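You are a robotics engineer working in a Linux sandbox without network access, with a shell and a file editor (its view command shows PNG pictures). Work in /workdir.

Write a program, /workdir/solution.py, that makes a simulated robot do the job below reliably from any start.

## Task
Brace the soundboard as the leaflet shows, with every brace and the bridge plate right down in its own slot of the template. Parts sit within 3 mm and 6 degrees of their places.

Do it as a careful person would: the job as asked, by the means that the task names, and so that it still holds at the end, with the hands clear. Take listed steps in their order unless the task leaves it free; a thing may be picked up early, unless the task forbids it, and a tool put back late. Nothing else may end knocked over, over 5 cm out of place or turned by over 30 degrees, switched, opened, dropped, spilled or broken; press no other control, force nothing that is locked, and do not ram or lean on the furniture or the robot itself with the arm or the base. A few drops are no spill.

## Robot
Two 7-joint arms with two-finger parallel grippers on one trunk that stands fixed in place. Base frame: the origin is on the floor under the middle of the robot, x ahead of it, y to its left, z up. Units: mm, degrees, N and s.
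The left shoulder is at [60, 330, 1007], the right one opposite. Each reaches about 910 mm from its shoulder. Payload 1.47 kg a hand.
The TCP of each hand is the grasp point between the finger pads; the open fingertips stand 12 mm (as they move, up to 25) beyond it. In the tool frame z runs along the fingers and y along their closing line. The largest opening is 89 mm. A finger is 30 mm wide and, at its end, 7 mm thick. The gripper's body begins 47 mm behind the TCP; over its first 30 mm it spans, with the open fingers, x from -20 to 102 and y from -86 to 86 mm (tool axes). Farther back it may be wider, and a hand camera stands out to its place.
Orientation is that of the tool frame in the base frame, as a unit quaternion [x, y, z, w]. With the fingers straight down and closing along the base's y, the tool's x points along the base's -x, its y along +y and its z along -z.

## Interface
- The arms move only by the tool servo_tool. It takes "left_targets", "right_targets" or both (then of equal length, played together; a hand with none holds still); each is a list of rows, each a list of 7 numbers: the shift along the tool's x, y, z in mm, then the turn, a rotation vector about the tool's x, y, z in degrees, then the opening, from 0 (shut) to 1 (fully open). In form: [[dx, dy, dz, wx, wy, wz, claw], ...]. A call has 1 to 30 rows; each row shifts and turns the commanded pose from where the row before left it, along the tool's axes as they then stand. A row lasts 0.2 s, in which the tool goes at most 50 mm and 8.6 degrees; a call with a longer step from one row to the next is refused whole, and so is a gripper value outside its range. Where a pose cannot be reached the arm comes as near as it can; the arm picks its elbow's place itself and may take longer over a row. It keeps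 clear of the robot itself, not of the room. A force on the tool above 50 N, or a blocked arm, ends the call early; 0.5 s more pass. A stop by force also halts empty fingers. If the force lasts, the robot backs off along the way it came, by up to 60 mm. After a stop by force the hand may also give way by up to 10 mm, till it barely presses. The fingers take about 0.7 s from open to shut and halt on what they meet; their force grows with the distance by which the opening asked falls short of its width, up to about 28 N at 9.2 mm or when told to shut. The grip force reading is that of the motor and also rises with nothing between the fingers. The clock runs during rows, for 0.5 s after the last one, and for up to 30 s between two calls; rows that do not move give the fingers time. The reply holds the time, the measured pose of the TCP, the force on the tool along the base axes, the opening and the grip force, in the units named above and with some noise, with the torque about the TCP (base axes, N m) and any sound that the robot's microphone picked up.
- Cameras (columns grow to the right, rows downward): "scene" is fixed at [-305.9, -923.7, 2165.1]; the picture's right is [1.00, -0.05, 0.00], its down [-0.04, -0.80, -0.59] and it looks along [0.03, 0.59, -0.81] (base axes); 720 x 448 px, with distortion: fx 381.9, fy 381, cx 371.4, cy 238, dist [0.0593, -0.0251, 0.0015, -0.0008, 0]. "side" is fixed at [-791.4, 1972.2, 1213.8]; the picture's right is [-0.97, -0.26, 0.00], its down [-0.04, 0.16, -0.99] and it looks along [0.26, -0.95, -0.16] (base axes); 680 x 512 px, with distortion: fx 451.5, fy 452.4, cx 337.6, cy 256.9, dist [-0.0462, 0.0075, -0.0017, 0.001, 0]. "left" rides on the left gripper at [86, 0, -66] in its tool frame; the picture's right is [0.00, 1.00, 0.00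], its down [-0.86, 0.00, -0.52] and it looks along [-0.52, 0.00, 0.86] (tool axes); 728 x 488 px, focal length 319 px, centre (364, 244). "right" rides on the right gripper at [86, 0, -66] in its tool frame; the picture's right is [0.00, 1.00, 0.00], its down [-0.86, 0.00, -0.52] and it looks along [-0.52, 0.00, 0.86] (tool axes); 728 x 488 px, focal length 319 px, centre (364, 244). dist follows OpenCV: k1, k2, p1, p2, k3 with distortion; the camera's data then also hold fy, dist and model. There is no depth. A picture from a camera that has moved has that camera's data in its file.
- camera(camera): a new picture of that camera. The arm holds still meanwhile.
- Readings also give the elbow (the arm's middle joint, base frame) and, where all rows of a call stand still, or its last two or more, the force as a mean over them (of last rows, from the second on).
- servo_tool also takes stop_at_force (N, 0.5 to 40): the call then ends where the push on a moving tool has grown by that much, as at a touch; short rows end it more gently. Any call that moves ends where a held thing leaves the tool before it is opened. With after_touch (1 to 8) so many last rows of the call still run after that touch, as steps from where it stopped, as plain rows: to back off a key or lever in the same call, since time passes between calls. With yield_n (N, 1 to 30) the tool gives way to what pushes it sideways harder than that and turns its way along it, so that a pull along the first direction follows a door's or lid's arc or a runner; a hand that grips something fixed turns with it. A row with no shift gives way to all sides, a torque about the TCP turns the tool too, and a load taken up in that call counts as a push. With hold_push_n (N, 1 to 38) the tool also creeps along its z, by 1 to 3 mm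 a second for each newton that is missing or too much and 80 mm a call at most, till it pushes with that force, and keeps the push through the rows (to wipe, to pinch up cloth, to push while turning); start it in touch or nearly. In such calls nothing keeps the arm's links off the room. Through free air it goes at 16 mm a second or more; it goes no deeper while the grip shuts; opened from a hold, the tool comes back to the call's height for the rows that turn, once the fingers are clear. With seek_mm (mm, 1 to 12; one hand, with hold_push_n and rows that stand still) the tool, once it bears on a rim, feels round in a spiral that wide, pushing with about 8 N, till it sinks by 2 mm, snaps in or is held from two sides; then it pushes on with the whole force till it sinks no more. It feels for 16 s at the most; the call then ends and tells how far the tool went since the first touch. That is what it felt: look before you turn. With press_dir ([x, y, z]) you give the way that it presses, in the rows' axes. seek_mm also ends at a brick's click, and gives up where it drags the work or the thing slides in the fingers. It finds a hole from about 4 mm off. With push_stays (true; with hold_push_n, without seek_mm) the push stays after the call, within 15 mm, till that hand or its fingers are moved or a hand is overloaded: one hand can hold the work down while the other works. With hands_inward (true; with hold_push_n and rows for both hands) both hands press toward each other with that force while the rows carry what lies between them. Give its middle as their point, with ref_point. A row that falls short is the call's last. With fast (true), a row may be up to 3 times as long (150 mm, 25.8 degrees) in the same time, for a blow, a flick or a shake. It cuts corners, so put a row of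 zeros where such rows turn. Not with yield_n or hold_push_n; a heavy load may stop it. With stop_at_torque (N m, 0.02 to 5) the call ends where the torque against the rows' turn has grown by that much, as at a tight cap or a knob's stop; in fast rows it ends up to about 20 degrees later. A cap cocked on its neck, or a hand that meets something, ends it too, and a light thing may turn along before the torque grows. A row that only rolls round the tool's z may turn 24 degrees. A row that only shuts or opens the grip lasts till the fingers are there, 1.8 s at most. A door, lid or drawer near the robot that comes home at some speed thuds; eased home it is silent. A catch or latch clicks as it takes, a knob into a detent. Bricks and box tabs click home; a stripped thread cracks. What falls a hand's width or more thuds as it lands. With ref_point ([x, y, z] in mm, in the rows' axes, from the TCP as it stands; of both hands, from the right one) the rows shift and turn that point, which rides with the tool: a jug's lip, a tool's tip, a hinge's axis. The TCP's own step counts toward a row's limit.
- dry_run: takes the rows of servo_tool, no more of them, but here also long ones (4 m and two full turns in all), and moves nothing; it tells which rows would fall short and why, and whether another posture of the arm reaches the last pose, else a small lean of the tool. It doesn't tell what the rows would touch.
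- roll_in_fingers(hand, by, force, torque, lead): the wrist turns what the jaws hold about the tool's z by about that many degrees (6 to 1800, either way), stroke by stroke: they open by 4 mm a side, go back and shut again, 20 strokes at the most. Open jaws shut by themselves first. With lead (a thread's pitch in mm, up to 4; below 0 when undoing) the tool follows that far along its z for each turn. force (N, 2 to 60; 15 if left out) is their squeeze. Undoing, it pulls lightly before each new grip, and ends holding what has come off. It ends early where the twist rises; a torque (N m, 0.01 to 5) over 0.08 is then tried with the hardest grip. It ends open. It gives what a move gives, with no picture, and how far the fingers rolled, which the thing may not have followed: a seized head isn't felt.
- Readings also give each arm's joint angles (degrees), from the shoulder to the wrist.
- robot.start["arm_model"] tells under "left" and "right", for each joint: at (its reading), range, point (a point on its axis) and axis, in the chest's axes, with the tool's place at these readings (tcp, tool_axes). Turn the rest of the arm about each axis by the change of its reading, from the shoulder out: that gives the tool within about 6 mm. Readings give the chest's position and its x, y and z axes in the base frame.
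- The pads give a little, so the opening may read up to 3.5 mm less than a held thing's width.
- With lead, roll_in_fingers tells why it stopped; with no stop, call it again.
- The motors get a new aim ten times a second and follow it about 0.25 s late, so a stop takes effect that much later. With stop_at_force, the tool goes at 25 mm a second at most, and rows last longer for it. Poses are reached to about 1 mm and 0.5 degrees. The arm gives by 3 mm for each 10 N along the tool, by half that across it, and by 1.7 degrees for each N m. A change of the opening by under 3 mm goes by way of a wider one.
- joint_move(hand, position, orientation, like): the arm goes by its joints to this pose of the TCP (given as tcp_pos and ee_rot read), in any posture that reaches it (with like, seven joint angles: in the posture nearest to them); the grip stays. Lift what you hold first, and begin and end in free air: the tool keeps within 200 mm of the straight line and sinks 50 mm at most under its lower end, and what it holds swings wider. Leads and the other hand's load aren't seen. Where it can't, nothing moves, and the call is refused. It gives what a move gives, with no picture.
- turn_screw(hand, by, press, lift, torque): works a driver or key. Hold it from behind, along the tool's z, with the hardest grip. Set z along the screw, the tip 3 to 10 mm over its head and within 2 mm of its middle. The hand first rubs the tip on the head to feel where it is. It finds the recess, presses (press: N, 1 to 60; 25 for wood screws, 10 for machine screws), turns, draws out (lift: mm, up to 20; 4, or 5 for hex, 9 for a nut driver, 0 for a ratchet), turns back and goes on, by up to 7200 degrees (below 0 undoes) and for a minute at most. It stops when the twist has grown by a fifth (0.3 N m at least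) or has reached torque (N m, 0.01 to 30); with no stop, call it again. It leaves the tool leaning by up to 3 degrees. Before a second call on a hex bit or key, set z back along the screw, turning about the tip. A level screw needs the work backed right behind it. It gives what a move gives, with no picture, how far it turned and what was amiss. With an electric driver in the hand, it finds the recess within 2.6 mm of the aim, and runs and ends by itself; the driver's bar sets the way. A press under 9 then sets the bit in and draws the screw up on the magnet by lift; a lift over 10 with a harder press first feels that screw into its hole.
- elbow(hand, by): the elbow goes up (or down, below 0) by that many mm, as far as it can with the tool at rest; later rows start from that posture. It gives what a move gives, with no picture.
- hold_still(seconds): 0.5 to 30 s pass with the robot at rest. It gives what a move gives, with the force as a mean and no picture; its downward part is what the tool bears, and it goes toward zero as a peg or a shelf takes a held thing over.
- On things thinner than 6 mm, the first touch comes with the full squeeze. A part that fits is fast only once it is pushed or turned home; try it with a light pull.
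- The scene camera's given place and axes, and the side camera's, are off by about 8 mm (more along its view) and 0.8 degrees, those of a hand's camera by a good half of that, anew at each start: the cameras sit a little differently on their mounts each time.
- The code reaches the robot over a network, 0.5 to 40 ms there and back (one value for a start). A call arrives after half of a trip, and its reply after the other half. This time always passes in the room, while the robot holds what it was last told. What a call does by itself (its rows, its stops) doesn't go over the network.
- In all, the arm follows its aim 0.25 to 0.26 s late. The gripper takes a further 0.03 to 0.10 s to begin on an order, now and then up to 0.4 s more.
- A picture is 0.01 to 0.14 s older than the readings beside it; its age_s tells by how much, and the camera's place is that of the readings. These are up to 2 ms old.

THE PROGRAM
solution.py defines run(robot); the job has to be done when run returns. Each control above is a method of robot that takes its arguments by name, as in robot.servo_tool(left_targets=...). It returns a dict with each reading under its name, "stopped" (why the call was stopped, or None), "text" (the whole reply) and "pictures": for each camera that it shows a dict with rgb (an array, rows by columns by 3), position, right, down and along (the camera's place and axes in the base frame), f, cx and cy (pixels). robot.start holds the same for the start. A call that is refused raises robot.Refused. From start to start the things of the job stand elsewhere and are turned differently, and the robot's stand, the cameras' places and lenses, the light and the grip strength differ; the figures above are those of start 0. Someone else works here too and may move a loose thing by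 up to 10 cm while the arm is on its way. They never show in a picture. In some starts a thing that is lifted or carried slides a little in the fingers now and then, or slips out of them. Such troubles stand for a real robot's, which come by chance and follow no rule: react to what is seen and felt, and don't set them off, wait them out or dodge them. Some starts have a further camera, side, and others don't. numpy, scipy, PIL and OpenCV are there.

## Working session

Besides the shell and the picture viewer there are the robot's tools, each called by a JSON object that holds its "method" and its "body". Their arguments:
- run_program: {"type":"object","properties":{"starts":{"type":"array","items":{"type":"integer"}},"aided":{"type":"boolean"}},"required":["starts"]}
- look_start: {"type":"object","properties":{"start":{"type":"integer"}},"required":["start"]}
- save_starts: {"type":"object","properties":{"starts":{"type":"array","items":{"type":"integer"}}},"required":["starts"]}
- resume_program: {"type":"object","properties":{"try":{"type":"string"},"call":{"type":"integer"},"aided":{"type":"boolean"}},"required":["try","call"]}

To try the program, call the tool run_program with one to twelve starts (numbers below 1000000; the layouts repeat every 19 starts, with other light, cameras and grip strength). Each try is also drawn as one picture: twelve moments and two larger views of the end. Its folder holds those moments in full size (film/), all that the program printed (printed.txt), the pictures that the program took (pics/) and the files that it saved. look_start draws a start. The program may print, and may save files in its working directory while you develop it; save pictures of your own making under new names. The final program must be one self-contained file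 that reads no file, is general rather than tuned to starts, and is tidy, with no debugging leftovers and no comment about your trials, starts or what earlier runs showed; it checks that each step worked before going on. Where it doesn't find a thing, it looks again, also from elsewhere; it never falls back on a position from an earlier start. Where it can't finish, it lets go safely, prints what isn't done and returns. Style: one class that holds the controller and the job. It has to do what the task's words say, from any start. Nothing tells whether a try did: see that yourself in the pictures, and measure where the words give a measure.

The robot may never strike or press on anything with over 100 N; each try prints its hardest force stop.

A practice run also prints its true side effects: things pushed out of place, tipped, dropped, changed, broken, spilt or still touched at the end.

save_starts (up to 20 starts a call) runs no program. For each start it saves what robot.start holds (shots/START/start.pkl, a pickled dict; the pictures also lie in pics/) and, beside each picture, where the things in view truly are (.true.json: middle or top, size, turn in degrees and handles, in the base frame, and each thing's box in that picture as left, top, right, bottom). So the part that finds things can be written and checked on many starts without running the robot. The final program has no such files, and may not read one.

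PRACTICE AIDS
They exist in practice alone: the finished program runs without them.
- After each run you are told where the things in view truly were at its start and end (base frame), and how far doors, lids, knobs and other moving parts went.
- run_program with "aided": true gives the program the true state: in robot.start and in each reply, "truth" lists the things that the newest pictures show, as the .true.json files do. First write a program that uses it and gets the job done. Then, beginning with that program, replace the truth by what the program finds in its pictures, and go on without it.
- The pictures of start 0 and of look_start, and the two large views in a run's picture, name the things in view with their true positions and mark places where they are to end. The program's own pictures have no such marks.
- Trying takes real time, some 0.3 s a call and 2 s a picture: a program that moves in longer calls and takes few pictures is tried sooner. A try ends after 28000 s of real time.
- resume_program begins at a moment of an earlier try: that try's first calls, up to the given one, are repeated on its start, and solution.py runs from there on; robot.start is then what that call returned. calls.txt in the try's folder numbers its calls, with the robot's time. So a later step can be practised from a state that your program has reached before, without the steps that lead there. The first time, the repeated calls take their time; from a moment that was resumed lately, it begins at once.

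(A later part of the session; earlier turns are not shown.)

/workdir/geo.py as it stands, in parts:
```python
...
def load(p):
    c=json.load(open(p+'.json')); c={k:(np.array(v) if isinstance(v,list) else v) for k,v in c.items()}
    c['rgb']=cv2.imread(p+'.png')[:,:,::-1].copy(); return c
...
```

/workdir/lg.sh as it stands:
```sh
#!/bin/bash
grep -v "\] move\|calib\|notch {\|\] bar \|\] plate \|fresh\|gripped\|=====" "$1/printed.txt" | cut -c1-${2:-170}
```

View /workdir/runs/008_start12/film.png

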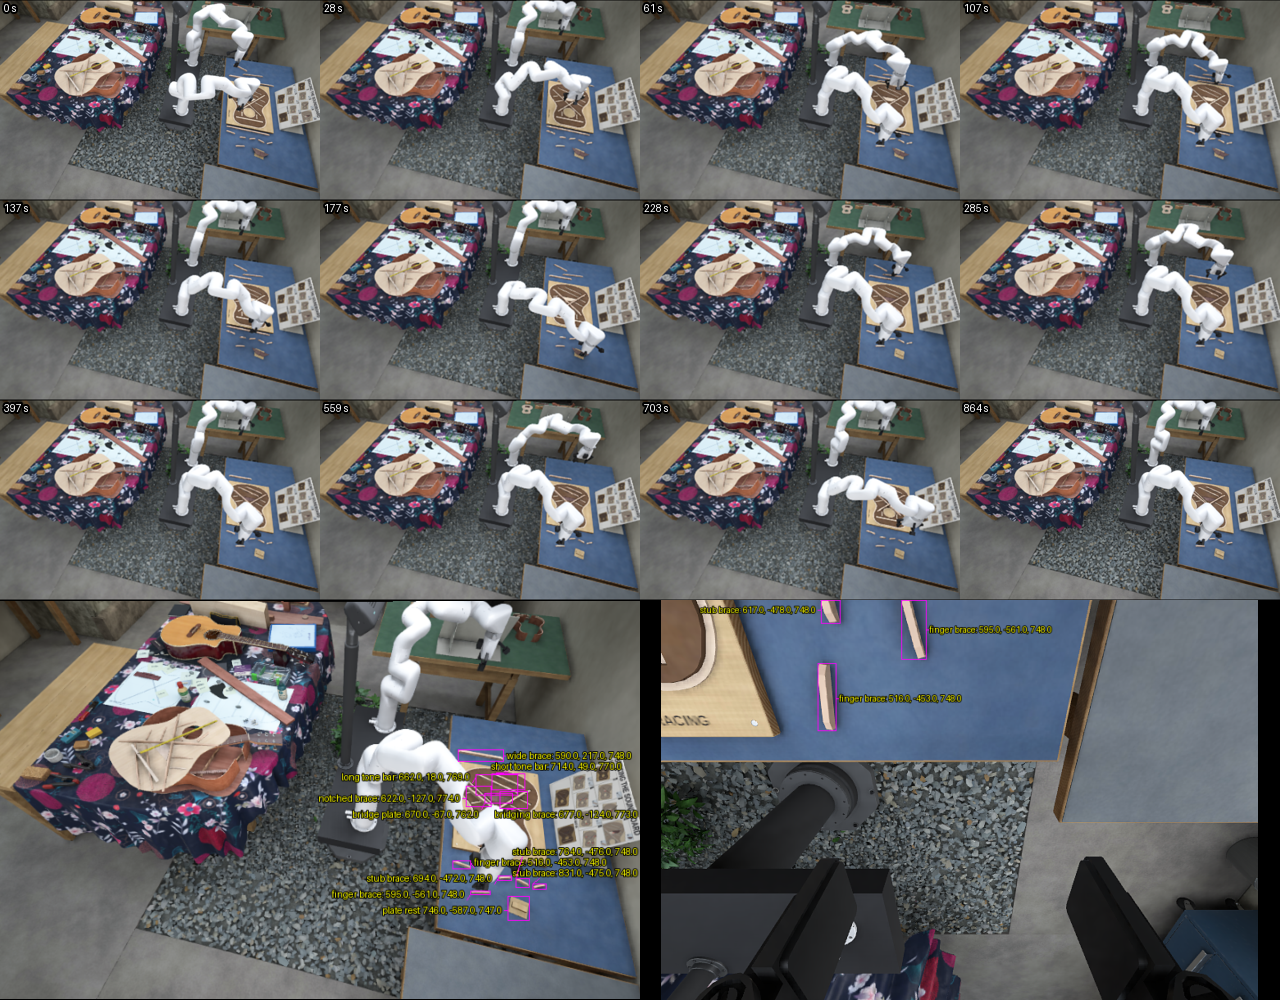

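```bash
cd /workdir && for s in 5 2; do echo "#### $s"; ./lg.sh runs/008_start$s 150 | grep -v "guess\|match\|plan \|joint move\|\[[0-9]*, [0-9]*, [0-9]*, [0-9]*\] \[" | sed 's/\] \[-\?[0-9.]*, .*$/]/' | head -120; done
```

```text
#### 5
[0] template left 0.60 [680.  -78.  762.1   0.    0.    0. ] [678.15 -76.51 763.56   0.1   -0.34   0.05] 1.00 558
[63] bar? [305.69 292.34] 7.64 92.20 13.88
[74] touch [0. 0.] -0.01 [ 0.53  0.38 -0.01  0.01 -0.14  0.05]
[82]    truth notched brace [-25.9   26.11   7.73] -45.00 0 [761.0, 778.0]
[82] seated? notched brace [79, 82] [-0.62  0.5  -0.3  -0.   -0.19  0.03] ends [-0.89  0.3 ] 0.97 362
[94] touch [0. 0.] 2.63 [-0.68  0.13  2.64 -0.17  0.1   0.13]
[95] touch [-0.8  0. ] 2.93 [-0.75  0.34  2.94 -0.17  0.1   0.13]
[96] touch [0.8 0. ] 2.43 [ 0.2   0.33  2.43 -0.07  0.05  0.13]
[97] touch [ 0.  -0.8] 3.33 [-0.91  0.53  3.33  0.04  0.01  0.12]
[98] touch [0.  0.8] 3.33 [-0.96  0.51  3.34  0.11  0.22 -0.14]
[99] touch [-1.6  0. ] 3.23 [-1.03  0.07  3.23  0.09 -0.14 -0.03]
[100] touch [1.6 0. ] 0.03 [-0.42 -0.06  0.03 -0.01 -0.1   0.12]
[108]    truth bridging brace [26.65 26.26  7.93] -135.00 0 [761.0, 778.0]
[108] seated? bridging brace [105, 108] [ 0.09 -0.17  0.48 -0.   -0.12 -0.16] ends [0.09 0.87] 0.99 367
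[117] LOST [  25.1  -364.19   35.06]
[129]    truth bridge plate [  36.78 -436.68  -20.26] -112.00 0 [740.0, 743.0]
[129] FOUND bridge plate [  36.68 -436.91  -21.88  -21.73   -0.3     0.56] centre [  36.67 -436.93  -20.38] 0.79 321 [120, 123, 126, 129]
[135] GRASP FAILED [ 0.6   0.43 -7.54 -0.27 -0.06 -0.03] 49.40 about the tool's z of: [190.0, -190.0]
chest position: [-0.0, 0.1, 1007.1]
chest axes: [[1.0, 0.0, 0.0], [0.0, 1.0, 0.0], [0.0, 0.0, 1.0]]
stopped in row 7 (right hand): the force on the tool changed by as much as was asked; the commanded pose now lies on the row's line, as far along as t
[148]    truth bridge plate [  36.78 -436.68  -20.26] -112.00 0 [740.0, 743.0]
[148] FOUND bridge plate [  37.37 -436.41  -21.56  -21.66    0.29   -1.32] centre [  37.39 -436.38  -20.06] 0.87 359 [139, 142, 145, 148]
[154] GRASP FAILED [ 0.76 -0.05 -6.05 -0.07  0.28 -0.17] 49.60 about the tool's z of: [190.0, -200.0]
chest position: [-0.0, 0.1, 1007.1]
chest axes: [[1.0, 0.0, 0.0], [0.0, 1.0, 0.0], [0.0, 0.0, 1.0]]
stopped in row 8 (right hand): the force on the tool changed by as much as was asked; the commanded pose now lies on the row's line, as far along as t
[167]    truth bridge plate [  36.78 -436.68  -20.26] -112.00 0 [740.0, 743.0]
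[167] FOUND bridge plate [  37.17 -436.49  -21.28  -21.79    0.04   -1.2 ] centre [  37.19 -436.46  -19.78] 0.80 331 [158, 161, 164, 167]
[173] GRASP FAILED [ 0.95  0.82 -6.11 -0.25 -0.24 -0.03] 49.50 about the tool's z of: [190.0, -200.0]
chest position: [-0.0, 0.1, 1007.1]
chest axes: [[1.0, 0.0, 0.0], [0.0, 1.0, 0.0], [0.0, 0.0, 1.0]]
stopped in row 8 (right hand): the force on the tool changed by as much as was asked; the commanded pose now lies on the row's line, as far along as t
[186]    truth bridge plate [  36.78 -436.68  -20.26] -112.00 0 [740.0, 743.0]
[186] FOUND bridge plate [  37.14 -436.44  -21.63  -21.7     0.54   -0.77] centre [  37.16 -436.43  -20.13] 0.87 359 [177, 180, 183, 186]
[192] GRASP FAILED [ 3.99 -0.97 -7.26 -0.13  0.24  0.05] 49.50 about the tool's z of: [200.0, -210.0]
chest position: [-0.0, 0.1, 1007.1]
chest axes: [[1.0, 0.0, 0.0], [0.0, 1.0, 0.0], [0.0, 0.0, 1.0]]
stopped in row 9 (right hand): the force on the tool changed by as much as was asked; the commanded pose now lies on the row's line, as far along as t
[205]    truth bridge plate [  36.78 -436.68  -20.26] -112.00 0 [740.0, 743.0]
[205] FOUND bridge plate [  36.99 -436.5   -21.37  -21.8     0.16   -0.98] centre [  37.01 -436.48  -19.88] 0.86 355 [196, 199, 202, 205]
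[216] touch [0. 0.] 4.51 [-1.04 -0.52  4.46  0.06  0.14  0.04]
[222] rub -1.24 [0.8, -0.4, 0.0] 0.00
[229]    truth bridge plate [-0.53 63.14  0.96] -90.00 0 [761.0, 764.0]
[229] seated? bridge plate [226, 229] [ 0.13  0.37  1.73  0.    0.74 -0.06] ends [2.58 0.87] 0.95 196
[241] touch [0. 0.] -0.09 [-0.71 -0.41 -0.09 -0.15  0.09 -0.1 ]
[249]    truth long tone bar [ -6.94 148.12   7.6 ] -22.00 0 [761.0, 777.0]
[249] seated? long tone bar [246, 249] [ 0.98 -0.22 -0.81 -0.   -0.24 -0.16] ends [-1.25 -0.37] 1.00 250
[260] touch [0. 0.] 0.20 [ 0.56  0.15  0.24 -0.01 -0.14  0.15]
[268]    truth short tone bar [ 44.05 179.13   7.58] -21.00 0 [761.0, 777.0]
[268] seated? short tone bar [265, 268] [ 0.36 -0.22 -0.44 -0.    0.03 -0.  ] ends [-0.4  -0.48] 0.99 209
[280] touch [0. 0.] 0.08 [ 0.17 -0.22  0.01  0.01 -0.17 -0.05]
[288]    truth finger brace [89.67 21.56  7.87] 155.00 0 [761.0, 777.0]
[288] seated? finger brace [285, 288] [ 0.82  0.04  0.2  -0.   -0.15 -0.53] ends [0.1  0.29] 1.00 95
[299] touch [0. 0.] -0.10 [-0.85  0.04 -0.1  -0.23 -0.11 -0.08]
[307]    truth finger brace [-91.33  21.71   8.02] 25.00 0 [761.0, 777.0]
[307] seated? finger brace [304, 307] [ 0.56  0.2  -0.47 -0.   -0.16 -0.29] ends [-0.58 -0.37] 0.99 111
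[318] touch [0. 0.] 4.24 [ 0.04 -0.22  4.23 -0.19  0.01 -0.26]
[319] touch [-0.8  0. ] 4.14 [-1.15 -0.34  4.13 -0.11  0.01 -0.12]
[320] touch [0.8 0. ] -0.46 [ 1.87 -0.32  0.13 -0.11 -0.36 -0.12]
[328]    truth wide brace [   0.53 -162.86    7.87] 180.00 0 [761.0, 777.0]
[328] seated? wide brace [325, 328] [ 0.09  0.13 -0.47  0.    0.11 -0.1 ] ends [-0.25 -0.69] 1.00 270
[339] touch [0. 0.] 0.30 [-0.49  0.04  0.3  -0.08  0.11 -0.27]
[353] touch [0. 0.] -0.34 [-0.27 -0.16 -0.31 -0.01 -0.11 -0.25]
[361]    truth stub brace [126.08  72.16   7.72] -25.00 0 [761.0, 777.0]
[361] seated? stub brace [358, 361] [-0.17  0.29 -0.98  0.   -0.53 -0.47] ends [-1.21 -0.75] 1.00 84
[373] touch [0. 0.] 4.24 [ 0.64  0.18  4.23 -0.05  0.35 -0.19]
[374] touch [-0.8  0. ] 0.04 [-0.52  0.05  0.04 -0.05  0.35 -0.19]
[382]    truth stub brace [-125.57   72.55    8.07] 24.00 0 [761.0, 777.0]
[382] seated? stub brace [379, 382] [ 0.32 -0.24 -0.42  0.   -0.29 -0.42] ends [-0.55 -0.3 ] 0.95 80
[393] touch [0. 0.] -0.18 [ 0.73 -0.   -0.17  0.01 -0.09 -0.14]
[401]    truth stub brace [  64.33 -118.56    7.84] 90.00 0 [761.0, 777.0]
[401] seated? stub brace [398, 401] [ 0.15 -0.18 -0.22  0.    0.12 -0.46] ends [-0.17 -0.27] 1.00 84
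[412] touch [0. 0.] 0.04 [-0.78  0.45  0.03  0.01 -0.08  0.02]
[420]    truth stub brace [ -63.67 -119.16    7.94] 90.00 0 [761.0, 777.0]
[420] seated? stub brace [417, 420] [ 0.22 -0.29 -0.49  0.    0.15 -0.4 ] ends [-0.42 -0.55] 0.96 81
[439]    truth bridge plate [-0.53 63.14  0.96] -90.00 0 [761.0, 764.0]
[439] seated? bridge plate [436, 439] [-0.46  0.66  1.33  0.   -0.05 -0.14] ends [1.27 1.39] 0.85 175
[447]    truth short tone bar [ 44.05 179.13   7.58] -21.00 0 [761.0, 777.0]
[447] seated? short tone bar [444, 447] [ 0.38 -0.24 -0.62 -0.    0.06  0.02] ends [-0.54 -0.71] 1.00 207
[454]    truth wide brace [   0.53 -162.86    7.87] 180.00 0 [761.0, 777.0]
[454] seated? wide brace [451, 454] [-0.63 -0.08  0.15  0.   -0.18 -0.15] ends [-0.2   0.51] 1.00 268
All the parts are down in their slots.
cpu 83.153987762 calls 455
#### 2
[0] template left 0.61 [672.  -30.  762.1   0.    0.    0. ] [669.27 -29.37 763.57   0.03  -0.17   0.1 ] 1.00 594
[75] touch [0. 0.] 0.90 [ 0.07  0.42  0.91  0.1  -0.22  0.01]
[83]    truth notched brace [-25.98  26.1    8.02] -45.00 0 [761.0, 778.0]
[83] seated? notched brace [80, 83] [0.47 0.64 0.15 0.   0.11 0.01] ends [ 0.49 -0.19] 0.97 359
[95] touch [0. 0.] 6.80 [-0.59 -0.88  6.8  -0.05 -0.34  0.12]
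[96] touch [-0.8  0. ] -0.70 [-0.3  -0.79 -0.7  -0.01  0.02  0.22]
[104]    truth bridging brace [25.91 27.2   7.72] -135.00 0 [761.0, 778.0]
[104] seated? bridging brace [101, 104] [-0.51 -0.88 -0.04 -0.    0.11  0.01] ends [ 0.31 -0.38] 0.98 368
[115] touch [0. 0.] 9.38 [ 0.37 -0.07  9.37  0.02  0.03 -0.16]
[121] rub -0.19 [-1.5, -1.4, 4.4] 0.00
[128]    truth bridge plate [-0.2  63.12  0.72] -90.00 0 [761.0, 764.0]
[128] seated? bridge plate [125, 128] [-0.22  0.39  1.66  0.    0.53 -0.15] ends [2.27 1.04] 0.89 184
[140] touch [0. 0.] 0.33 [-0.06 -0.02  0.33 -0.13  0.08 -0.08]
[148]    truth long tone bar [ -7.05 147.12   7.99] -21.00 0 [761.0, 777.0]
[148] seated? long tone bar [145, 148] [ 0.39  0.06 -0.17 -0.    0.02 -0.05] ends [-0.13 -0.21] 1.00 248
[159] touch [0. 0.] 0.11 [-0.11  0.35  0.11 -0.07 -0.01 -0.08]
[167]    truth short tone bar [ 43.93 179.15   8.01] 159.00 0 [761.0, 777.0]
[167] seated? short tone bar [164, 167] [ 0.14 -0.46 -0.37 -0.    0.02 -0.06] ends [-0.34 -0.39] 1.00 210
[179] touch [0. 0.] -0.25 [-0.7   0.8  -0.36  0.04  0.25  0.17]
[187]    truth finger brace [90.92 22.41  7.74] 155.00 0 [761.0, 777.0]
[187] seated? finger brace [184, 187] [ 0.33 -0.74 -0.72 -0.   -0.46 -0.15] ends [-1.02 -0.42] 1.00 112
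[198] touch [0. 0.] 4.01 [-1.03  0.8   4.01  0.01  0.   -0.28]
[199] touch [-0.8  0. ] 4.71 [-2.08 -0.39  4.71  0.03  0.11 -0.28]
[200] touch [0.8 0. ] 3.91 [-0.72 -0.22  3.91  0.01  0.   -0.28]
[201] touch [ 0.  -0.8] 2.91 [ 0.36 -0.16  2.91 -0.02 -0.11 -0.28]
[202] touch [0.  0.8] 1.91 [ 0.47  0.28  1.91 -0.13 -0.09 -0.16]
[203] touch [-0.8  0.8] 2.61 [ 0.31 -0.02  2.61 -0.02 -0.11 -0.28]
[204] touch [0.8 0.8] 2.71 [ 0.08  0.55  2.71 -0.1   0.02 -0.28]
[205] touch [0. 0.] 2.41 [ 0.33  0.46  2.41 -0.13 -0.09  0.17]
[206] touch [0.  1.6] 2.11 [ 0.4   0.52  2.11 -0.1   0.02  0.17]
[207] touch [-1.6  0.8] 3.51 [-1.02  0.88  3.51  0.06  0.22  0.31]
[208] touch [1.6 0.8] 2.21 [1.23 0.73 2.21 0.06 0.22 0.31]
[209] touch [ 0.  -0.7] 2.51 [-0.08  0.58  2.51  0.28  0.18  0.17]
[210] touch [0.  2.3] 4.81 [-1.28  3.57  4.81  0.26  0.06  0.17]
[211] touch [-2.6  0.8] 4.21 [-4.53  0.48  4.21  0.11  0.45  0.17]
[212] touch [2.6 0.8] 2.71 [ 0.46  0.96  2.71  0.12 -0.02  0.17]
[213] touch [-3.6  0.8] 4.11 [-5.74  1.51  4.11  0.27  0.65  0.17]
[214] touch [3.6 0.8] -0.29 [ 1.41  0.57 -0.29  0.26  0.06  0.17]
[222]    truth finger brace [-91.07  20.83   7.7 ] 25.00 0 [761.0, 777.0]
[222] seated? finger brace [219, 222] [ 0.92  0.74 -0.62 -0.   -0.05 -0.03] ends [-0.65 -0.59] 0.99 111
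[234] touch [0. 0.] 0.11 [-0.24 -0.16  0.16  0.01 -0.1  -0.07]
[242]    truth wide brace [   0.13 -162.88    8.1 ] 0.00 0 [761.0, 777.0]
[242] seated? wide brace [239, 242] [-0.72  0.16  0.03  0.   -0.12 -0.03] ends [-0.21  0.28] 1.00 270
[254] touch [0. 0.] -0.43 [ 0.03  1.1  -0.43  0.11 -0.04  0.  ]
[269] touch [0. 0.] 3.32 [ 1.01  0.5   3.36  0.09 -0.14  0.08]
[270] touch [-0.8  0. ] -0.28 [ 0.57  0.51 -0.24  0.09 -0.14  0.08]
[278]    truth stub brace [125.99  73.2    8.09] -25.00 0 [761.0, 777.0]
[278] seated? stub brace [275, 278] [-0.51 -0.7  -0.26 -0.   -0.25  0.24] ends [-0.37 -0.15] 1.00 84
[290] touch [0. 0.] 2.25 [-0.64 -0.08  2.25 -0.1   0.02  0.17]
[291] touch [-0.8  0. ] 3.95 [-1.98 -0.35  3.95 -0.1   0.02  0.06]
[292] touch [0.8 0. ] 2.25 [-0.68 -0.39  2.25 -0.1   0.02  0.17]
[293] touch [ 0.  -0.8] 3.15 [-1.2  -0.82  3.15 -0.1   0.02  0.06]
[294] touch [0.  0.8] 3.05 [-0.92  0.26  3.05 -0.1   0.02  0.06]
[295] touch [-1.6  0. ] 4.65 [-3.31 -0.26  4.65  0.34 -0.07 -0.3 ]
[296] touch [1.6 0. ] 2.05 [-0.26 -0.06  2.05  0.46 -0.1  -0.3 ]
[297] touch [ 0.  -1.5] 4.55 [-0.66 -2.79  4.56  0.32 -0.19 -0.41]
[298] touch [0.  1.5] 2.85 [-0.87  0.83  2.86  0.32 -0.19 -0.41]
[299] touch [-2.6  0. ] 4.35 [-4.33 -1.24  4.34  0.33  0.4  -0.41]
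[300] touch [2.6 0. ] -0.35 [ 0.48  0.38 -0.35  0.14  0.09 -0.41]
[308]    truth stub brace [-126.23   71.72    7.69] 24.00 0 [761.0, 777.0]
[308] seated? stub brace [305, 308] [ 1.    0.21 -1.08  0.    0.32 -0.54] ends [-0.93 -1.22] 1.00 67
[319] touch [0. 0.] -0.17 [-0.63  0.17 -0.18  0.23 -0.1  -0.09]
[327]    truth stub brace [  64.37 -118.67    7.74] 90.00 0 [761.0, 777.0]
[327] seated? stub brace [324, 327] [ 0.47 -0.08 -0.63  0.    0.1  -0.51] ends [-0.59 -0.68] 1.00 84
[338] touch [0. 0.] -0.75 [ 0.95  0.02 -0.75  0.01  0.04  0.18]
[346]    truth stub brace [ -63.63 -119.08    7.71] -90.00 0 [761.0, 777.0]
[346] seated? stub brace [343, 346] [-0.19  0.02 -0.34  0.    0.11 -0.1 ] ends [-0.29 -0.38] 1.00 83
[366]    truth notched brace [-25.98  26.11  13.02] -43.00 0 [766.0, 783.0]
[366] seated? notched brace [363, 366] [ 0.01 -0.09  4.48  0.    0.12  1.69] ends [4.86 4.11] 0.99 366
[374]    truth bridging brace [26.91 26.21 11.72] -135.00 1 [761.0, 786.0]
[374] seated? bridging brace [371, 374] [ 0.04 -0.14  4.03  0.   -1.18  0.08] ends [0.38 7.69] 0.98 363
[381]    truth short tone bar [ 43.93 179.15   8.01] 159.00 0 [761.0, 777.0]
[381] seated? short tone bar [378, 381] [ 0.37 -0.39 -1.    0.   -0.18 -0.05] ends [-1.24 -0.75] 1.00 209
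[387]    truth wide brace [   0.13 -162.88    8.1 ] 0.00 0 [761.0, 777.0]
[387] seated? wide brace [384, 387] [-0.49  0.05 -0.61  0.    0.12 -0.09] ends [-0.36 -0.86] 1.00 272
[400]    truth notched brace [-26.09  26.04  12.71] -43.00 0 [766.0, 783.0]
[400] FOUND notched brace [-25.85  25.74   3.86 -43.36   0.1   -0.26] centre [-25.81  25.75  12.21] 0.96 929 [391, 394, 397, 400]
[412]    truth bridging brace [26.91 26.21 11.72] -135.00 1 [761.0, 786.0]
[412] NOT FOUND bridging brace [26.15 26.15  0.  ]
[423] touch [0. 0.] 1.57 [0.47 0.63 1.57 0.33 0.19 0.15]
[424] touch [-0.8  0. ] 2.27 [-0.8   0.63  2.27  0.33  0.19  0.05]
[425] touch [0.8 0. ] 1.57 [0.54 0.56 1.57 0.33 0.19 0.15]
[426] touch [ 0.  -0.8] -0.93 [ 0.38 -0.61 -0.94  0.11  0.1   0.15]
[434]    truth notched brace [-26.09  26.04   7.71] -45.00 0 [761.0, 778.0]
[434] seated? notched brace [431, 434] [-0.36 -0.64  0.15  0.   -0.27 -0.08] ends [-0.69  0.98] 0.98 363
[472]    truth bridging brace [25.91 26.2   9.72] -135.00 0 [761.0, 781.0]
[472] FOUND bridging brace [  25.88   25.4     1.72 -134.87   -0.36    0.06] centre [25.92 25.45 10.07] 0.99 884 [463, 466, 469, 472]
[483] touch [0. 0.] 7.52 [-1.34 -0.14  7.52  0.01 -0.32  0.22]
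[484] touch [-0.8  0. ] 7.52 [-1.37  0.07  7.52 -0.11 -0.27  0.12]
[485] touch [0.8 0. ] 2.52 [-0.51  0.18  2.52 -0.05 -0.17  0.22]
[486] touch [0. 0.] 0.22 [-0.49  0.09  0.22  0.03  0.04  0.21]
[494]    truth bridging brace [26.91 26.21  7.72] -135.00 0 [761.0, 778.0]
[494] seated? bridging brace [491, 494] [-0.89 -0.13  0.23 -0.   -0.02 -0.05] ends [0.18 0.28] 0.99 370
[513]    truth short tone bar [ 43.93 179.15   8.01] 159.00 0 [761.0, 777.0]
[513] seated? short tone bar [510, 513] [ 0.15 -0.29 -0.4   0.   -0.01 -0.14] ends [-0.42 -0.39] 1.00 205
[519]    truth wide brace [   0.13 -162.88    8.1 ] 0.00 0 [761.0, 777.0]
[519] seated? wide brace [516, 519] [-1.05 -0.23 -1.2   0.    0.2  -0.12] ends [-0.8 -1.6] 1.00 272
All the parts are down in their slots.
cpu 92.573822873 calls 520
```

```bash
cd /workdir && cat > th.py <<'E'
import sys,pickle
d=sys.argv[1]; start,calls=pickle.load(open(d+'/rec.pkl','rb'))
last={}
for i,(n,k,r) in enumerate(calls):
    for t in r.get('truth') or []:
        if isinstance(t,dict) and t.get('name') in sys.argv[2:]:
            s=(t['centre'],t['yaw'],t['tilt'],t['foot_top_z'])
            if s!=last.get(t['name'],(None,))[0]:
                print(i+1,t['name'],s,'prev seen',last.get(t['name'],(0,0))[1])
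            last[t['name']]=(s,i+1)
E
python3 th.py runs/008_start2 "notched brace" "bridging brace"; grep -n "force\|stopped" runs/008_start2/calls.txt | head -5; head -5 runs/008_start2/calls.txt
```

```text
1 notched brace ([639.0, 282.0, 748.0], -2.0, 0, [740.0, 757.0]) prev seen 0
1 bridging brace ([638.0, -308.0, 748.0], 3.0, 0, [740.0, 757.0]) prev seen 0
71 notched brace ([639.0, 281.0, 749.0], -2.0, 0, [740.0, 757.0]) prev seen 70
72 notched brace ([639.0, 282.0, 806.0], -2.0, 0, [798.0, 815.0]) prev seen 71
73 notched brace ([645.0, -4.0, 806.0], -45.0, 0, [797.0, 814.0]) prev seen 72
74 notched brace ([644.0, -4.0, 782.0], -45.0, 0, [773.0, 790.0]) prev seen 73
75 notched brace ([644.0, -4.0, 770.0], -45.0, 0, [761.0, 780.0]) prev seen 74
76 notched brace ([644.0, -4.0, 769.0], -45.0, 0, [761.0, 778.0]) prev seen 75
91 bridging brace ([638.0, -307.0, 749.0], 3.0, 0, [740.0, 757.0]) prev seen 90
92 bridging brace ([638.0, -308.0, 805.0], 3.0, 0, [797.0, 814.0]) prev seen 91
93 bridging brace ([695.0, -4.0, 804.0], -135.0, 0, [795.0, 814.0]) prev seen 92
94 bridging brace ([695.0, -2.0, 794.0], -135.0, 0, [785.0, 803.0]) prev seen 93
95 notched brace ([644.0, -4.0, 769.0], -45.0, 1, [761.0, 778.0]) prev seen 94
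95 bridging brace ([696.0, -3.0, 777.0], -135.0, 1, [764.0, 790.0]) prev seen 94
96 notched brace ([644.0, -4.0, 769.0], -45.0, 0, [761.0, 778.0]) prev seen 95
96 bridging brace ([696.0, -3.0, 769.0], -135.0, 0, [761.0, 778.0]) prev seen 95
115 bridging brace ([696.0, -4.0, 769.0], -135.0, 0, [761.0, 778.0]) prev seen 114
116 notched brace ([643.0, -5.0, 770.0], -45.0, 9, [761.0, 779.0]) prev seen 115
116 bridging brace ([696.0, -4.0, 770.0], -135.0, 0, [761.0, 779.0]) prev seen 115
117 notched brace ([644.0, -5.0, 774.0], -43.0, 0, [766.0, 783.0]) prev seen 116
117 bridging brace ([696.0, -4.0, 773.0], -135.0, 1, [761.0, 786.0]) prev seen 116
214 bridging brace ([697.0, -4.0, 773.0], -135.0, 1, [761.0, 786.0]) prev seen 213
296 notched brace ([644.0, -4.0, 774.0], -43.0, 0, [766.0, 783.0]) prev seen 295
419 notched brace ([644.0, -5.0, 774.0], -44.0, 0, [766.0, 783.0]) prev seen 418
420 notched brace ([641.0, -5.0, 806.0], -44.0, 0, [797.0, 814.0]) prev seen 419
420 bridging brace ([693.0, -3.0, 800.0], -134.0, 8, [766.0, 835.0]) prev seen 419
421 notched brace ([644.0, -4.0, 806.0], -45.0, 1, [796.0, 816.0]) prev seen 420
421 bridging brace ([696.0, -4.0, 801.0], -135.0, 9, [766.0, 836.0]) prev seen 420
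422 notched brace ([644.0, -3.0, 781.0], -45.0, 1, [773.0, 790.0]) prev seen 421
422 bridging brace ([697.0, -3.0, 779.0], -135.0, 3, [761.0, 798.0]) prev seen 421
423 notched brace ([644.0, -4.0, 772.0], -45.0, 1, [763.0, 780.0]) prev seen 422
423 bridging brace ([696.0, -4.0, 771.0], -135.0, 1, [761.0, 781.0]) prev seen 422
424 notched brace ([644.0, -3.0, 772.0], -45.0, 1, [764.0, 781.0]) prev seen 423
424 bridging brace ([696.0, -3.0, 772.0], -135.0, 1, [761.0, 783.0]) prev seen 423
425 notched brace ([644.0, -4.0, 772.0], -45.0, 1, [763.0, 781.0]) prev seen 424
425 bridging brace ([696.0, -4.0, 771.0], -135.0, 1, [761.0, 782.0]) prev seen 424
426 notched brace ([644.0, -5.0, 769.0], -45.0, 0, [761.0, 778.0]) prev seen 425
426 bridging brace ([696.0, -4.0, 771.0], -135.0, 0, [761.0, 781.0]) prev seen 425
427 notched brace ([644.0, -4.0, 769.0], -45.0, 0, [761.0, 778.0]) prev seen 426
479 bridging brace ([696.0, -4.0, 771.0], -135.0, 1, [761.0, 781.0]) prev seen 478
480 bridging brace ([696.0, -3.0, 806.0], -135.0, 1, [796.0, 816.0]) prev seen 479
481 bridging brace ([697.0, -3.0, 806.0], -135.0, 0, [797.0, 815.0]) prev seen 480
482 bridging brace ([697.0, -3.0, 790.0], -135.0, 1, [781.0, 799.0]) prev seen 481
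483 bridging brace ([697.0, -3.0, 777.0], -135.0, 1, [765.0, 789.0]) prev seen 482
484 notched brace ([643.0, -4.0, 769.0], -45.0, 1, [761.0, 778.0]) prev seen 483
484 bridging brace ([698.0, -3.0, 777.0], -135.0, 1, [765.0, 789.0]) prev seen 483
485 notched brace ([644.0, -4.0, 769.0], -45.0, 0, [761.0, 778.0]) prev seen 484
485 bridging brace ([697.0, -4.0, 772.0], -135.0, 1, [761.0, 783.0]) prev seen 484
486 bridging brace ([697.0, -4.0, 770.0], -135.0, 0, [761.0, 778.0]) prev seen 485
487 bridging brace ([697.0, -4.0, 769.0], -135.0, 0, [761.0, 778.0]) prev seen 486
1 10.1 s servo_tool
2 13.1 s servo_tool
3 14.1 s hold_still
4 14.1 s camera
5 16.0 s joint_move
```

```bash
cd /workdir && python3 th.py runs/008_start12 "notched brace" "bridging brace" "short tone bar" | sed -n 14,60p; grep -h "plan bridge plate" runs/008*/printed.txt runs/007*/printed.txt | cut -c1-230; grep -h "^\[11[0-9]\] move" runs/008_start2/printed.txt | cut -c1-200
```

```text
95 bridging brace ([695.0, -103.0, 777.0], -135.0, 1, [767.0, 788.0]) prev seen 94
96 notched brace ([644.0, -104.0, 769.0], -45.0, 1, [761.0, 778.0]) prev seen 95
96 bridging brace ([696.0, -102.0, 777.0], -135.0, 1, [767.0, 788.0]) prev seen 95
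97 notched brace ([643.0, -104.0, 769.0], -45.0, 0, [761.0, 778.0]) prev seen 96
97 bridging brace ([695.0, -104.0, 769.0], -135.0, 0, [761.0, 778.0]) prev seen 96
117 notched brace ([643.0, -105.0, 770.0], -45.0, 9, [761.0, 779.0]) prev seen 116
117 bridging brace ([695.0, -104.0, 770.0], -135.0, 0, [761.0, 779.0]) prev seen 116
118 notched brace ([642.0, -106.0, 774.0], -42.0, 0, [766.0, 783.0]) prev seen 117
118 bridging brace ([696.0, -105.0, 774.0], -136.0, 0, [765.0, 783.0]) prev seen 117
157 short tone bar ([590.0, 364.0, 748.0], 152.0, 1, [740.0, 756.0]) prev seen 156
158 short tone bar ([590.0, 363.0, 805.0], 152.0, 1, [797.0, 813.0]) prev seen 157
159 short tone bar ([713.0, 50.0, 805.0], 159.0, 1, [797.0, 813.0]) prev seen 158
160 short tone bar ([714.0, 49.0, 780.0], 159.0, 1, [772.0, 788.0]) prev seen 159
161 short tone bar ([715.0, 49.0, 771.0], 159.0, 1, [761.0, 781.0]) prev seen 160
162 short tone bar ([715.0, 48.0, 771.0], 159.0, 2, [761.0, 782.0]) prev seen 161
163 short tone bar ([714.0, 49.0, 771.0], 159.0, 1, [761.0, 780.0]) prev seen 162
164 short tone bar ([714.0, 49.0, 770.0], 159.0, 1, [761.0, 780.0]) prev seen 163
228 notched brace ([637.0, -112.0, 774.0], -42.0, 0, [766.0, 783.0]) prev seen 227
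228 bridging brace ([691.0, -111.0, 774.0], -136.0, 0, [766.0, 783.0]) prev seen 227
229 bridging brace ([691.0, -111.0, 774.0], -136.0, 1, [766.0, 783.0]) prev seen 228
251 notched brace ([636.0, -108.0, 774.0], -45.0, 1, [766.0, 783.0]) prev seen 250
251 bridging brace ([689.0, -108.0, 774.0], -135.0, 8, [761.0, 787.0]) prev seen 250
252 notched brace ([638.0, -109.0, 774.0], -45.0, 1, [766.0, 783.0]) prev seen 251
252 bridging brace ([691.0, -110.0, 773.0], -135.0, 1, [761.0, 785.0]) prev seen 251
350 notched brace ([633.0, -115.0, 774.0], -44.0, 0, [766.0, 783.0]) prev seen 349
350 bridging brace ([686.0, -115.0, 773.0], -135.0, 1, [761.0, 786.0]) prev seen 349
351 notched brace ([631.0, -117.0, 774.0], -42.0, 0, [766.0, 783.0]) prev seen 350
351 bridging brace ([685.0, -116.0, 773.0], -135.0, 1, [761.0, 786.0]) prev seen 350
412 notched brace ([625.0, -124.0, 774.0], -42.0, 0, [766.0, 783.0]) prev seen 411
412 bridging brace ([678.0, -122.0, 773.0], -135.0, 1, [761.0, 786.0]) prev seen 411
413 notched brace ([622.0, -127.0, 774.0], -40.0, 0, [766.0, 783.0]) prev seen 412
413 bridging brace ([677.0, -124.0, 773.0], -135.0, 1, [761.0, 786.0]) prev seen 412
[105] plan bridge plate right cost 47.09 from [  74.12 -457.22   -7.    -11.52    0.      0.  ] to [ 0. 63.  0.  0.  0.  0.] grip [-16.7    0.    21.23   0.    -6.   180.  ]
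[108] plan bridge plate right cost 30.70 from [  39.61 -457.16   -7.     38.24    0.      0.  ] to [ 0. 63.  0.  0.  0.  0.] grip [ -0.    -0.    20.39 180.     0.   180.  ]
[128] plan bridge plate right cost 30.70 from [  33.84 -450.9    -6.95   38.29   -0.22    2.72] to [ 0. 63.  0.  0.  0.  0.] grip [  0.     0.    20.39   0.     0.   180.  ]
[175] plan bridge plate right cost 32.16 from [  -9.93 -491.63   -7.     27.51    0.      0.  ] to [ 0. 63.  0.  0.  0.  0.] grip [  0.     0.    20.39   0.     0.   180.  ]
[104] plan bridge plate right cost 44.00 from [  29.93 -459.8    -7.     -7.89    0.      0.  ] to [ 0. 63.  0.  0.  0.  0.] grip [-16.7    0.    21.23   0.    -6.   180.  ]
[108] plan bridge plate right cost 33.68 from [  33.48 -495.35   -7.    -21.18    0.      0.  ] to [ 0. 63.  0.  0.  0.  0.] grip [  0.     0.    20.39   0.     0.   180.  ]
[129] plan bridge plate right cost 32.13 from [  36.68 -436.91  -21.88  -21.73   -0.3     0.56] to [ 0. 63.  0.  0.  0.  0.] grip [  0.     0.    20.39   0.     0.   180.  ]
[148] plan bridge plate right cost 38.14 from [  37.37 -436.41  -21.56  -21.66    0.29   -1.32] to [ 0. 63.  0.  0.  0.  0.] grip [-16.     0.    20.39   0.     0.   180.  ]
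[167] plan bridge plate right cost 44.14 from [  37.17 -436.49  -21.28  -21.79    0.04   -1.2 ] to [ 0. 63.  0.  0.  0.  0.] grip [ 15.3    0.    21.23   0.    -6.   180.  ]
[186] plan bridge plate right cost 54.22 from [  37.14 -436.44  -21.63  -21.7     0.54   -0.77] to [ 0. 63.  0.  0.  0.  0.] grip [ -1.98   0.    22.05   0.   -18.   180.  ]
[205] plan bridge plate right cost 56.14 from [  36.99 -436.5   -21.37  -21.8     0.16   -0.98] to [ 0. 63.  0.  0.  0.  0.] grip [-17.98   0.    22.05   0.   -18.   180.  ]
[103] plan bridge plate right cost 30.34 from [ -80.13 -444.82   -7.      2.15    0.      0.  ] to [ 0. 63.  0.  0.  0.  0.] grip [  0.     0.    20.39   0.     0.   180.  ]
[119] plan bridge plate right cost 15.17 from [ -96.99 -448.02   -7.     20.76    0.      0.  ] to [ 0. 63.  0.  0.  0.  0.] grip [  0.     0.    22.09   0.     0.   180.  ]
[117] plan bridge plate right cost 23.63 from [  27.7  -459.82   -7.     -7.92    0.      0.  ] to [ 0. 63.  0.  0.  0.  0.] grip [ -0.7    0.    22.81   0.    -6.   180.  ]
[112] plan bridge plate right cost 15.08 from [   5.23 -473.54   -7.     19.12    0.      0.  ] to [ 0. 63.  0.  0.  0.  0.] grip [  0.     0.    22.09   0.     0.   180.  ]
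[114] plan bridge plate right cost 8.62 from [   5.25 -500.84   -7.     35.74    0.      0.  ] to [ 0. 63.  0.  0.  0.  0.] grip [  0.     0.    22.09   0.     0.   180.  ]
[110] move right [  12.54 -457.64   13.24   -7.97   -5.89  179.84] err [-0.87  0.35  0.9  -0.16 -0.11  0.05] F [-0.1, 0.5, 1.0] w 49.70 q7 -14.50 t 177.10 
[112] move right [  10.72 -456.64   56.94   -7.85   -5.89  179.84] err [-2.07 -0.38 -0.61 -0.16  0.   -0.07] F [-0.7, -0.6, 0.0] w 40.10 q7 -13.60 t 180.10 
[113] move right [-17.42  64.07  58.41  -0.16  -5.86 179.9 ] err [ 0.06 -1.07 -1.88 -0.12 -0.03  0.16] F [-0.1, 0.2, 0.1] w 40.10 q7 31.00 t 185.60 
[114] move right [ -16.72   63.77   41.41   -0.16   -5.86 -179.98] err [ 0.45 -0.77  1.18 -0.   -0.03  0.16] F [0.2, 0.3, 0.9] w 40.10 q7 31.00 t 186.70 
[115] move right [ -16.91   62.97   29.91   -0.16   -5.86 -179.98] err [  1.64   0.03 -12.27  -0.    -0.03   0.16] F [-0.4, -1.4, -0.1] w 40.10 q7 30.90 t 190.90 stopped in row 18 (right hand): the fo
[117] move right [ -14.21   61.38   60.31   -0.16   -5.86 -179.98] err [ 2.5   1.08  0.16 -0.   -0.11  0.  ] F [0.6, 0.4, 0.3] w 48.00 q7 30.70 t 193.40 
[118] move right [-17.12  61.87  73.41  -0.16  -5.74 179.9 ] err [ 0.25  1.13 -0.38 -0.12 -0.14  0.16] F [-0.5, 0.3, 0.2] w 0.00 q7 30.80 t 194.50 
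[119] move right [-17.92  64.37  33.81  -0.16  -5.74 179.9 ] err [-0.61 -1.37  0.13 -0.12 -0.14  0.16] F [-0.2, -0.2, -0.2] w 0.00 q7 31.10 t 196.00 
```

```bash
cd /workdir && for s in 13 8 15; do echo "#### $s"; ./lg.sh runs/008_start$s 130 | grep -v "guess\|match\|plan \|joint move\|truth\|\[[0-9]*, [0-9]*, [0-9]*, [0-9]*\] \[" | sed 's/\] \[-\?[0-9.]*, .*$/]/' | grep -v "seated.* \(0.9[0-9]\|1.00\) " | head -70; done
```

```text
#### 13
[0] template left 0.62 [426. -78. 747.   0.   0.   0.] [423.48 -75.74 752.32  -0.02  -0.18   0.23] 1.00 762
[76] touch [0. 0.] 1.22 [ 0.15  0.25  1.22 -0.   -0.47  0.04]
[77] touch [-0.8  0. ] 1.12 [-0.08  0.15  1.12 -0.19 -0.3   0.04]
[78] touch [0.8 0. ] 1.52 [ 0.98  0.03  1.52  0.11 -0.43  0.04]
[79] touch [ 0.  -0.8] -0.28 [-0.79 -0.73 -0.28 -0.11  0.1   0.04]
[98] touch [0. 0.] 0.25 [-0.81 -0.06  0.25  0.12  0.06 -0.16]
[116] LOST [  39.94 -456.6    36.3 ]
[128] FOUND bridge plate [  33.84 -450.9    -6.95   38.29   -0.22    2.72] centre [  33.88 -450.96   -5.45] 0.81 332 [119, 122, 12
[139] touch [0. 0.] 9.66 [0.21 0.08 9.66 0.18 0.04 0.07]
[145] rub 0.69 [-1.3, -0.1, 3.9] 0.20
[152] seated? bridge plate [149, 152] [0.11 0.19 1.69 0.   0.88 0.3 ] ends [2.71 0.68] 0.87 180
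[164] touch [0. 0.] -0.71 [-0.46 -0.4  -0.71  0.01  0.   -0.02]
[183] touch [0. 0.] 1.77 [ 0.02 -0.55  1.77  0.1  -0.11  0.1 ]
[184] touch [-0.8  0. ] 1.77 [-0.09 -0.7   1.77  0.08  0.    0.12]
[185] touch [0.8 0. ] 1.77 [-0.09 -0.7   1.77  0.08  0.    0.12]
[186] touch [ 0.  -0.8] 1.77 [ 0.21 -0.62  1.77  0.19  0.02  0.12]
[187] touch [0.  0.8] 1.77 [0.06 0.01 1.77 0.08 0.   0.1 ]
[188] touch [-1.6  0. ] 1.87 [-0.03  0.39  1.87  0.1  -0.11  0.12]
[189] touch [1.6 0. ] 1.87 [-0.03  0.39  1.87  0.1  -0.11  0.12]
[190] touch [ 0.  -1.5] 1.77 [0.04 0.32 1.77 0.08 0.   0.12]
[191] touch [0.  1.5] 1.87 [ 0.09  0.37  1.87 -0.26 -0.06  0.12]
[192] touch [-2.6  0. ] 3.17 [-0.09  0.18  3.17 -0.23 -0.18  0.12]
[193] touch [2.6 0. ] 1.77 [-0.3   0.34  1.77 -0.03 -0.02 -0.02]
[194] touch [-3.6  0. ] 2.07 [-0.31 -0.12  2.07  0.01 -0.25 -0.35]
[195] touch [3.6 0. ] 2.17 [ 0.95 -0.75  2.17  0.17  0.13 -0.02]
[217] touch [0. 0.] 0.25 [ 0.07 -0.25  0.25  0.08  0.08  0.26]
[238] touch [0. 0.] 4.48 [-0.88  0.25  4.45 -0.18  0.07  0.11]
[239] touch [-0.8  0. ] 5.18 [-2.41  0.48  5.15 -0.16  0.07  0.  ]
[240] touch [0.8 0. ] 3.98 [-0.4   0.54  3.95 -0.16  0.07  0.  ]
[241] touch [ 0.  -0.8] 4.78 [-0.91 -0.1   4.75 -0.16  0.07  0.  ]
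[242] touch [0.  0.8] 4.68 [-0.78 -0.05  4.65 -0.16  0.07  0.  ]
[243] touch [-1.6  0. ] 5.09 [-3.08 -0.1   5.1   0.28 -0.03  0.07]
[244] touch [1.6 0. ] 3.08 [ 0.72 -0.21  3.1   0.28 -0.03  0.07]
[245] touch [0.8 0. ] 3.78 [-0.02  0.01  3.75  0.3   0.08  0.07]
[246] touch [2.4 0. ] 0.28 [ 0.38 -0.19  0.31  0.39 -0.05  0.09]
[266] touch [0. 0.] -0.46 [ 0.43 -0.37 -0.46 -0.14  0.1  -0.02]
[286] touch [0. 0.] 0.12 [-0.5   0.36  0.12 -0.04 -0.03  0.19]
[305] touch [0. 0.] 3.30 [-0.12 -0.19  3.31 -0.07  0.15 -0.05]
[306] touch [-0.8  0. ] 4.40 [-1.15 -0.27  4.41 -0.07  0.15 -0.05]
[307] touch [0.8 0. ] 0.70 [ 0.38 -0.54  0.71 -0.07  0.15 -0.05]
[326] touch [0. 0.] -0.03 [ 0.55 -0.44 -0.03  0.09  0.01  0.07]
[345] touch [0. 0.] 5.17 [-0.45  0.6   5.13  0.11  0.15 -0.16]
[346] touch [-0.8  0. ] 6.47 [-2.14  0.7   6.43  0.11  0.15 -0.16]
[347] touch [0.8 0. ] 4.36 [-0.05  0.4   4.33  0.11  0.15 -0.16]
[348] touch [ 0.  -0.8] 5.57 [-0.65  0.31  5.49  0.1   0.32 -0.08]
[349] touch [0.  0.8] 5.37 [-0.4   0.16  5.43 -0.14 -0.26 -0.12]
[350] touch [-1.6  0. ] 6.77 [-3.19 -0.62  6.83 -0.17 -0.26  0.04]
[351] touch [1.6 0. ] 1.97 [-0.1  -0.22  2.07 -0.17 -0.42  0.04]
[352] touch [0.8 0. ] 1.87 [-0.1  -0.32  1.97 -0.17 -0.42  0.04]
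[353] touch [2.4 0. ] 1.76 [ 0.8  -0.04  1.83 -0.14 -0.26 -0.12]
[354] touch [ 1.6 -0.8] 1.96 [ 0.85 -0.17  1.97  0.08 -0.01 -0.  ]
[355] touch [1.6 0.8] 1.76 [ 0.86 -0.16  1.77 -0.09 -0.02  0.05]
[356] touch [0. 0.] 1.86 [ 0.96  0.04  1.87 -0.09 -0.02  0.05]
[357] touch [3.2 0. ] 1.66 [ 1.05 -0.05  1.67  0.06 -0.01  0.16]
[358] touch [ 1.6 -1.5] 1.76 [ 0.95 -0.15  1.73  0.22  0.15  0.18]
[359] touch [1.6 1.5] 1.66 [ 1.1  -0.    1.65 -0.02  0.07  0.15]
[360] touch [-1.  0.] 1.56 [ 1.06 -0.06  1.57  0.07 -0.02  0.08]
[361] touch [4.2 0. ] 1.76 [1.   0.22 1.66 0.28 0.4  0.28]
[362] touch [-2.  0.] 1.67 [-0.1   0.29  1.69  0.31 -0.1   0.12]
[363] touch [5.2 0. ] 1.46 [1.15 0.81 1.35 0.49 0.47 0.55]
All the parts are down in their slots.
cpu 47.001067735 calls 403
#### 8
[0] template left 0.61 [ 564.  -126.   762.2    0.     0.     0. ] [ 565.99 -125.95  758.83    0.25    0.28    0.34] 1.00 698
[33] bar? [-126.2  -440.52] -42.32 20.10 7.36
[75] touch [0. 0.] 0.26 [ 0.45 -0.46  0.26  0.03 -0.    0.03]
[95] touch [0. 0.] -0.35 [-0.14 -0.15 -0.35 -0.14  0.12  0.14]
[114] touch [0. 0.] 8.04 [ 0.89  0.38  8.04 -0.01 -0.12 -0.38]
[120] rub -1.33 [-1.0, -0.3, 3.3] 0.00
[139] touch [0. 0.] -0.16 [ 0.77 -0.81 -0.16 -0.29  0.05 -0.05]
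[158] touch [0. 0.] 1.73 [-0.59  0.48  1.72  0.    0.3  -0.05]
[159] touch [-0.8  0. ] 1.83 [-1.01  0.49  1.82  0.12  0.32 -0.05]
[160] touch [0.8 0. ] -0.27 [ 0.33  0.21 -0.27  0.2  -0.13 -0.05]
[180] touch [0. 0.] -0.32 [-0.34 -0.51 -0.32 -0.11 -0.14 -0.03]
[199] touch [0. 0.] -0.15 [ 0.67 -0.39 -0.15 -0.    0.05  0.2 ]
[218] touch [0. 0.] 2.61 [ 0.39 -0.3   2.61  0.12 -0.35 -0.26]
[219] touch [-0.8  0. ] -0.09 [-0.26 -0.5  -0.09  0.1   0.11 -0.03]
[238] touch [0. 0.] 1.89 [ 0.27  0.51  1.89 -0.06  0.05 -0.08]
[239] touch [-0.8  0. ] -0.71 [ 0.35  0.39 -0.71  0.05  0.08  0.03]
[258] touch [0. 0.] -0.87 [-0.58 -0.53 -0.87  0.05  0.12  0.2 ]
[277] touch [0. 0.] 0.13 [ 0.33  0.22  0.13  0.17  0.06 -0.2 ]
[296] touch [0. 0.] -0.21 [ 0.11  0.18 -0.21  0.09  0.01  0.04]
All the parts are down in their slots.
cpu 38.488034853 calls 324
#### 15
[0] template left 0.54 [678. -86. 762.   0.   0.   0.] [675.81 -85.25 762.62  -0.02   0.05  -0.63] 0.99 490
[74] touch [0. 0.] -0.61 [ 0.68 -0.33 -0.61  0.08  0.03 -0.12]
[94] touch [0. 0.] -0.41 [-0.53  0.12 -0.41 -0.22 -0.03  0.07]
[114] NOT FOUND bridging brace [27.   27.05 29.99]
[154] FOUND bridging brace [  26.51   25.87   -0.82 -134.98    0.03    1.97] centre [26.3  26.07  7.52] 0.99 885 [145, 148, 151, 1
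[165] touch [0. 0.] 1.05 [-0.56  0.4   1.06  0.17  0.56  0.09]
[166] touch [-0.8  0. ] 1.25 [-0.59  0.29  1.26 -0.28  0.37  0.07]
[167] touch [0.8 0. ] 0.55 [ 0.07  0.15  0.56 -0.16  0.08 -0.04]
[186] touch [0. 0.] 8.27 [ 1.56 -0.31  8.27  0.11  0.03  0.2 ]
[192] rub -0.50 [-2.0, -0.4, 3.0] 0.00
[211] touch [0. 0.] -0.54 [-0.14 -0.1  -0.53  0.16  0.07  0.01]
[230] touch [0. 0.] -0.43 [-1.12 -0.49 -0.4   0.05  0.08  0.03]
[250] touch [0. 0.] -0.39 [ 0.87 -0.21 -0.38 -0.23  0.13  0.28]
[269] touch [0. 0.] -0.11 [ 0.1  -0.11 -0.11  0.02  0.11  0.22]
[288] touch [0. 0.] -0.26 [-0.25 -0.12  0.07  0.08  0.33 -0.05]
[307] touch [0. 0.] -0.52 [-0.16  0.   -0.48 -0.14 -0.15 -0.22]
[326] touch [0. 0.] -0.43 [ 0.31 -0.3  -0.43  0.03  0.11  0.22]
[345] touch [0. 0.] -0.19 [-0.08 -0.02 -0.19  0.17 -0.13  0.17]
[364] touch [0. 0.] -0.13 [-0.99  0.63 -0.14  0.09 -0.05  0.16]
All the parts are down in their slots.
cpu 79.868155539 calls 400
```

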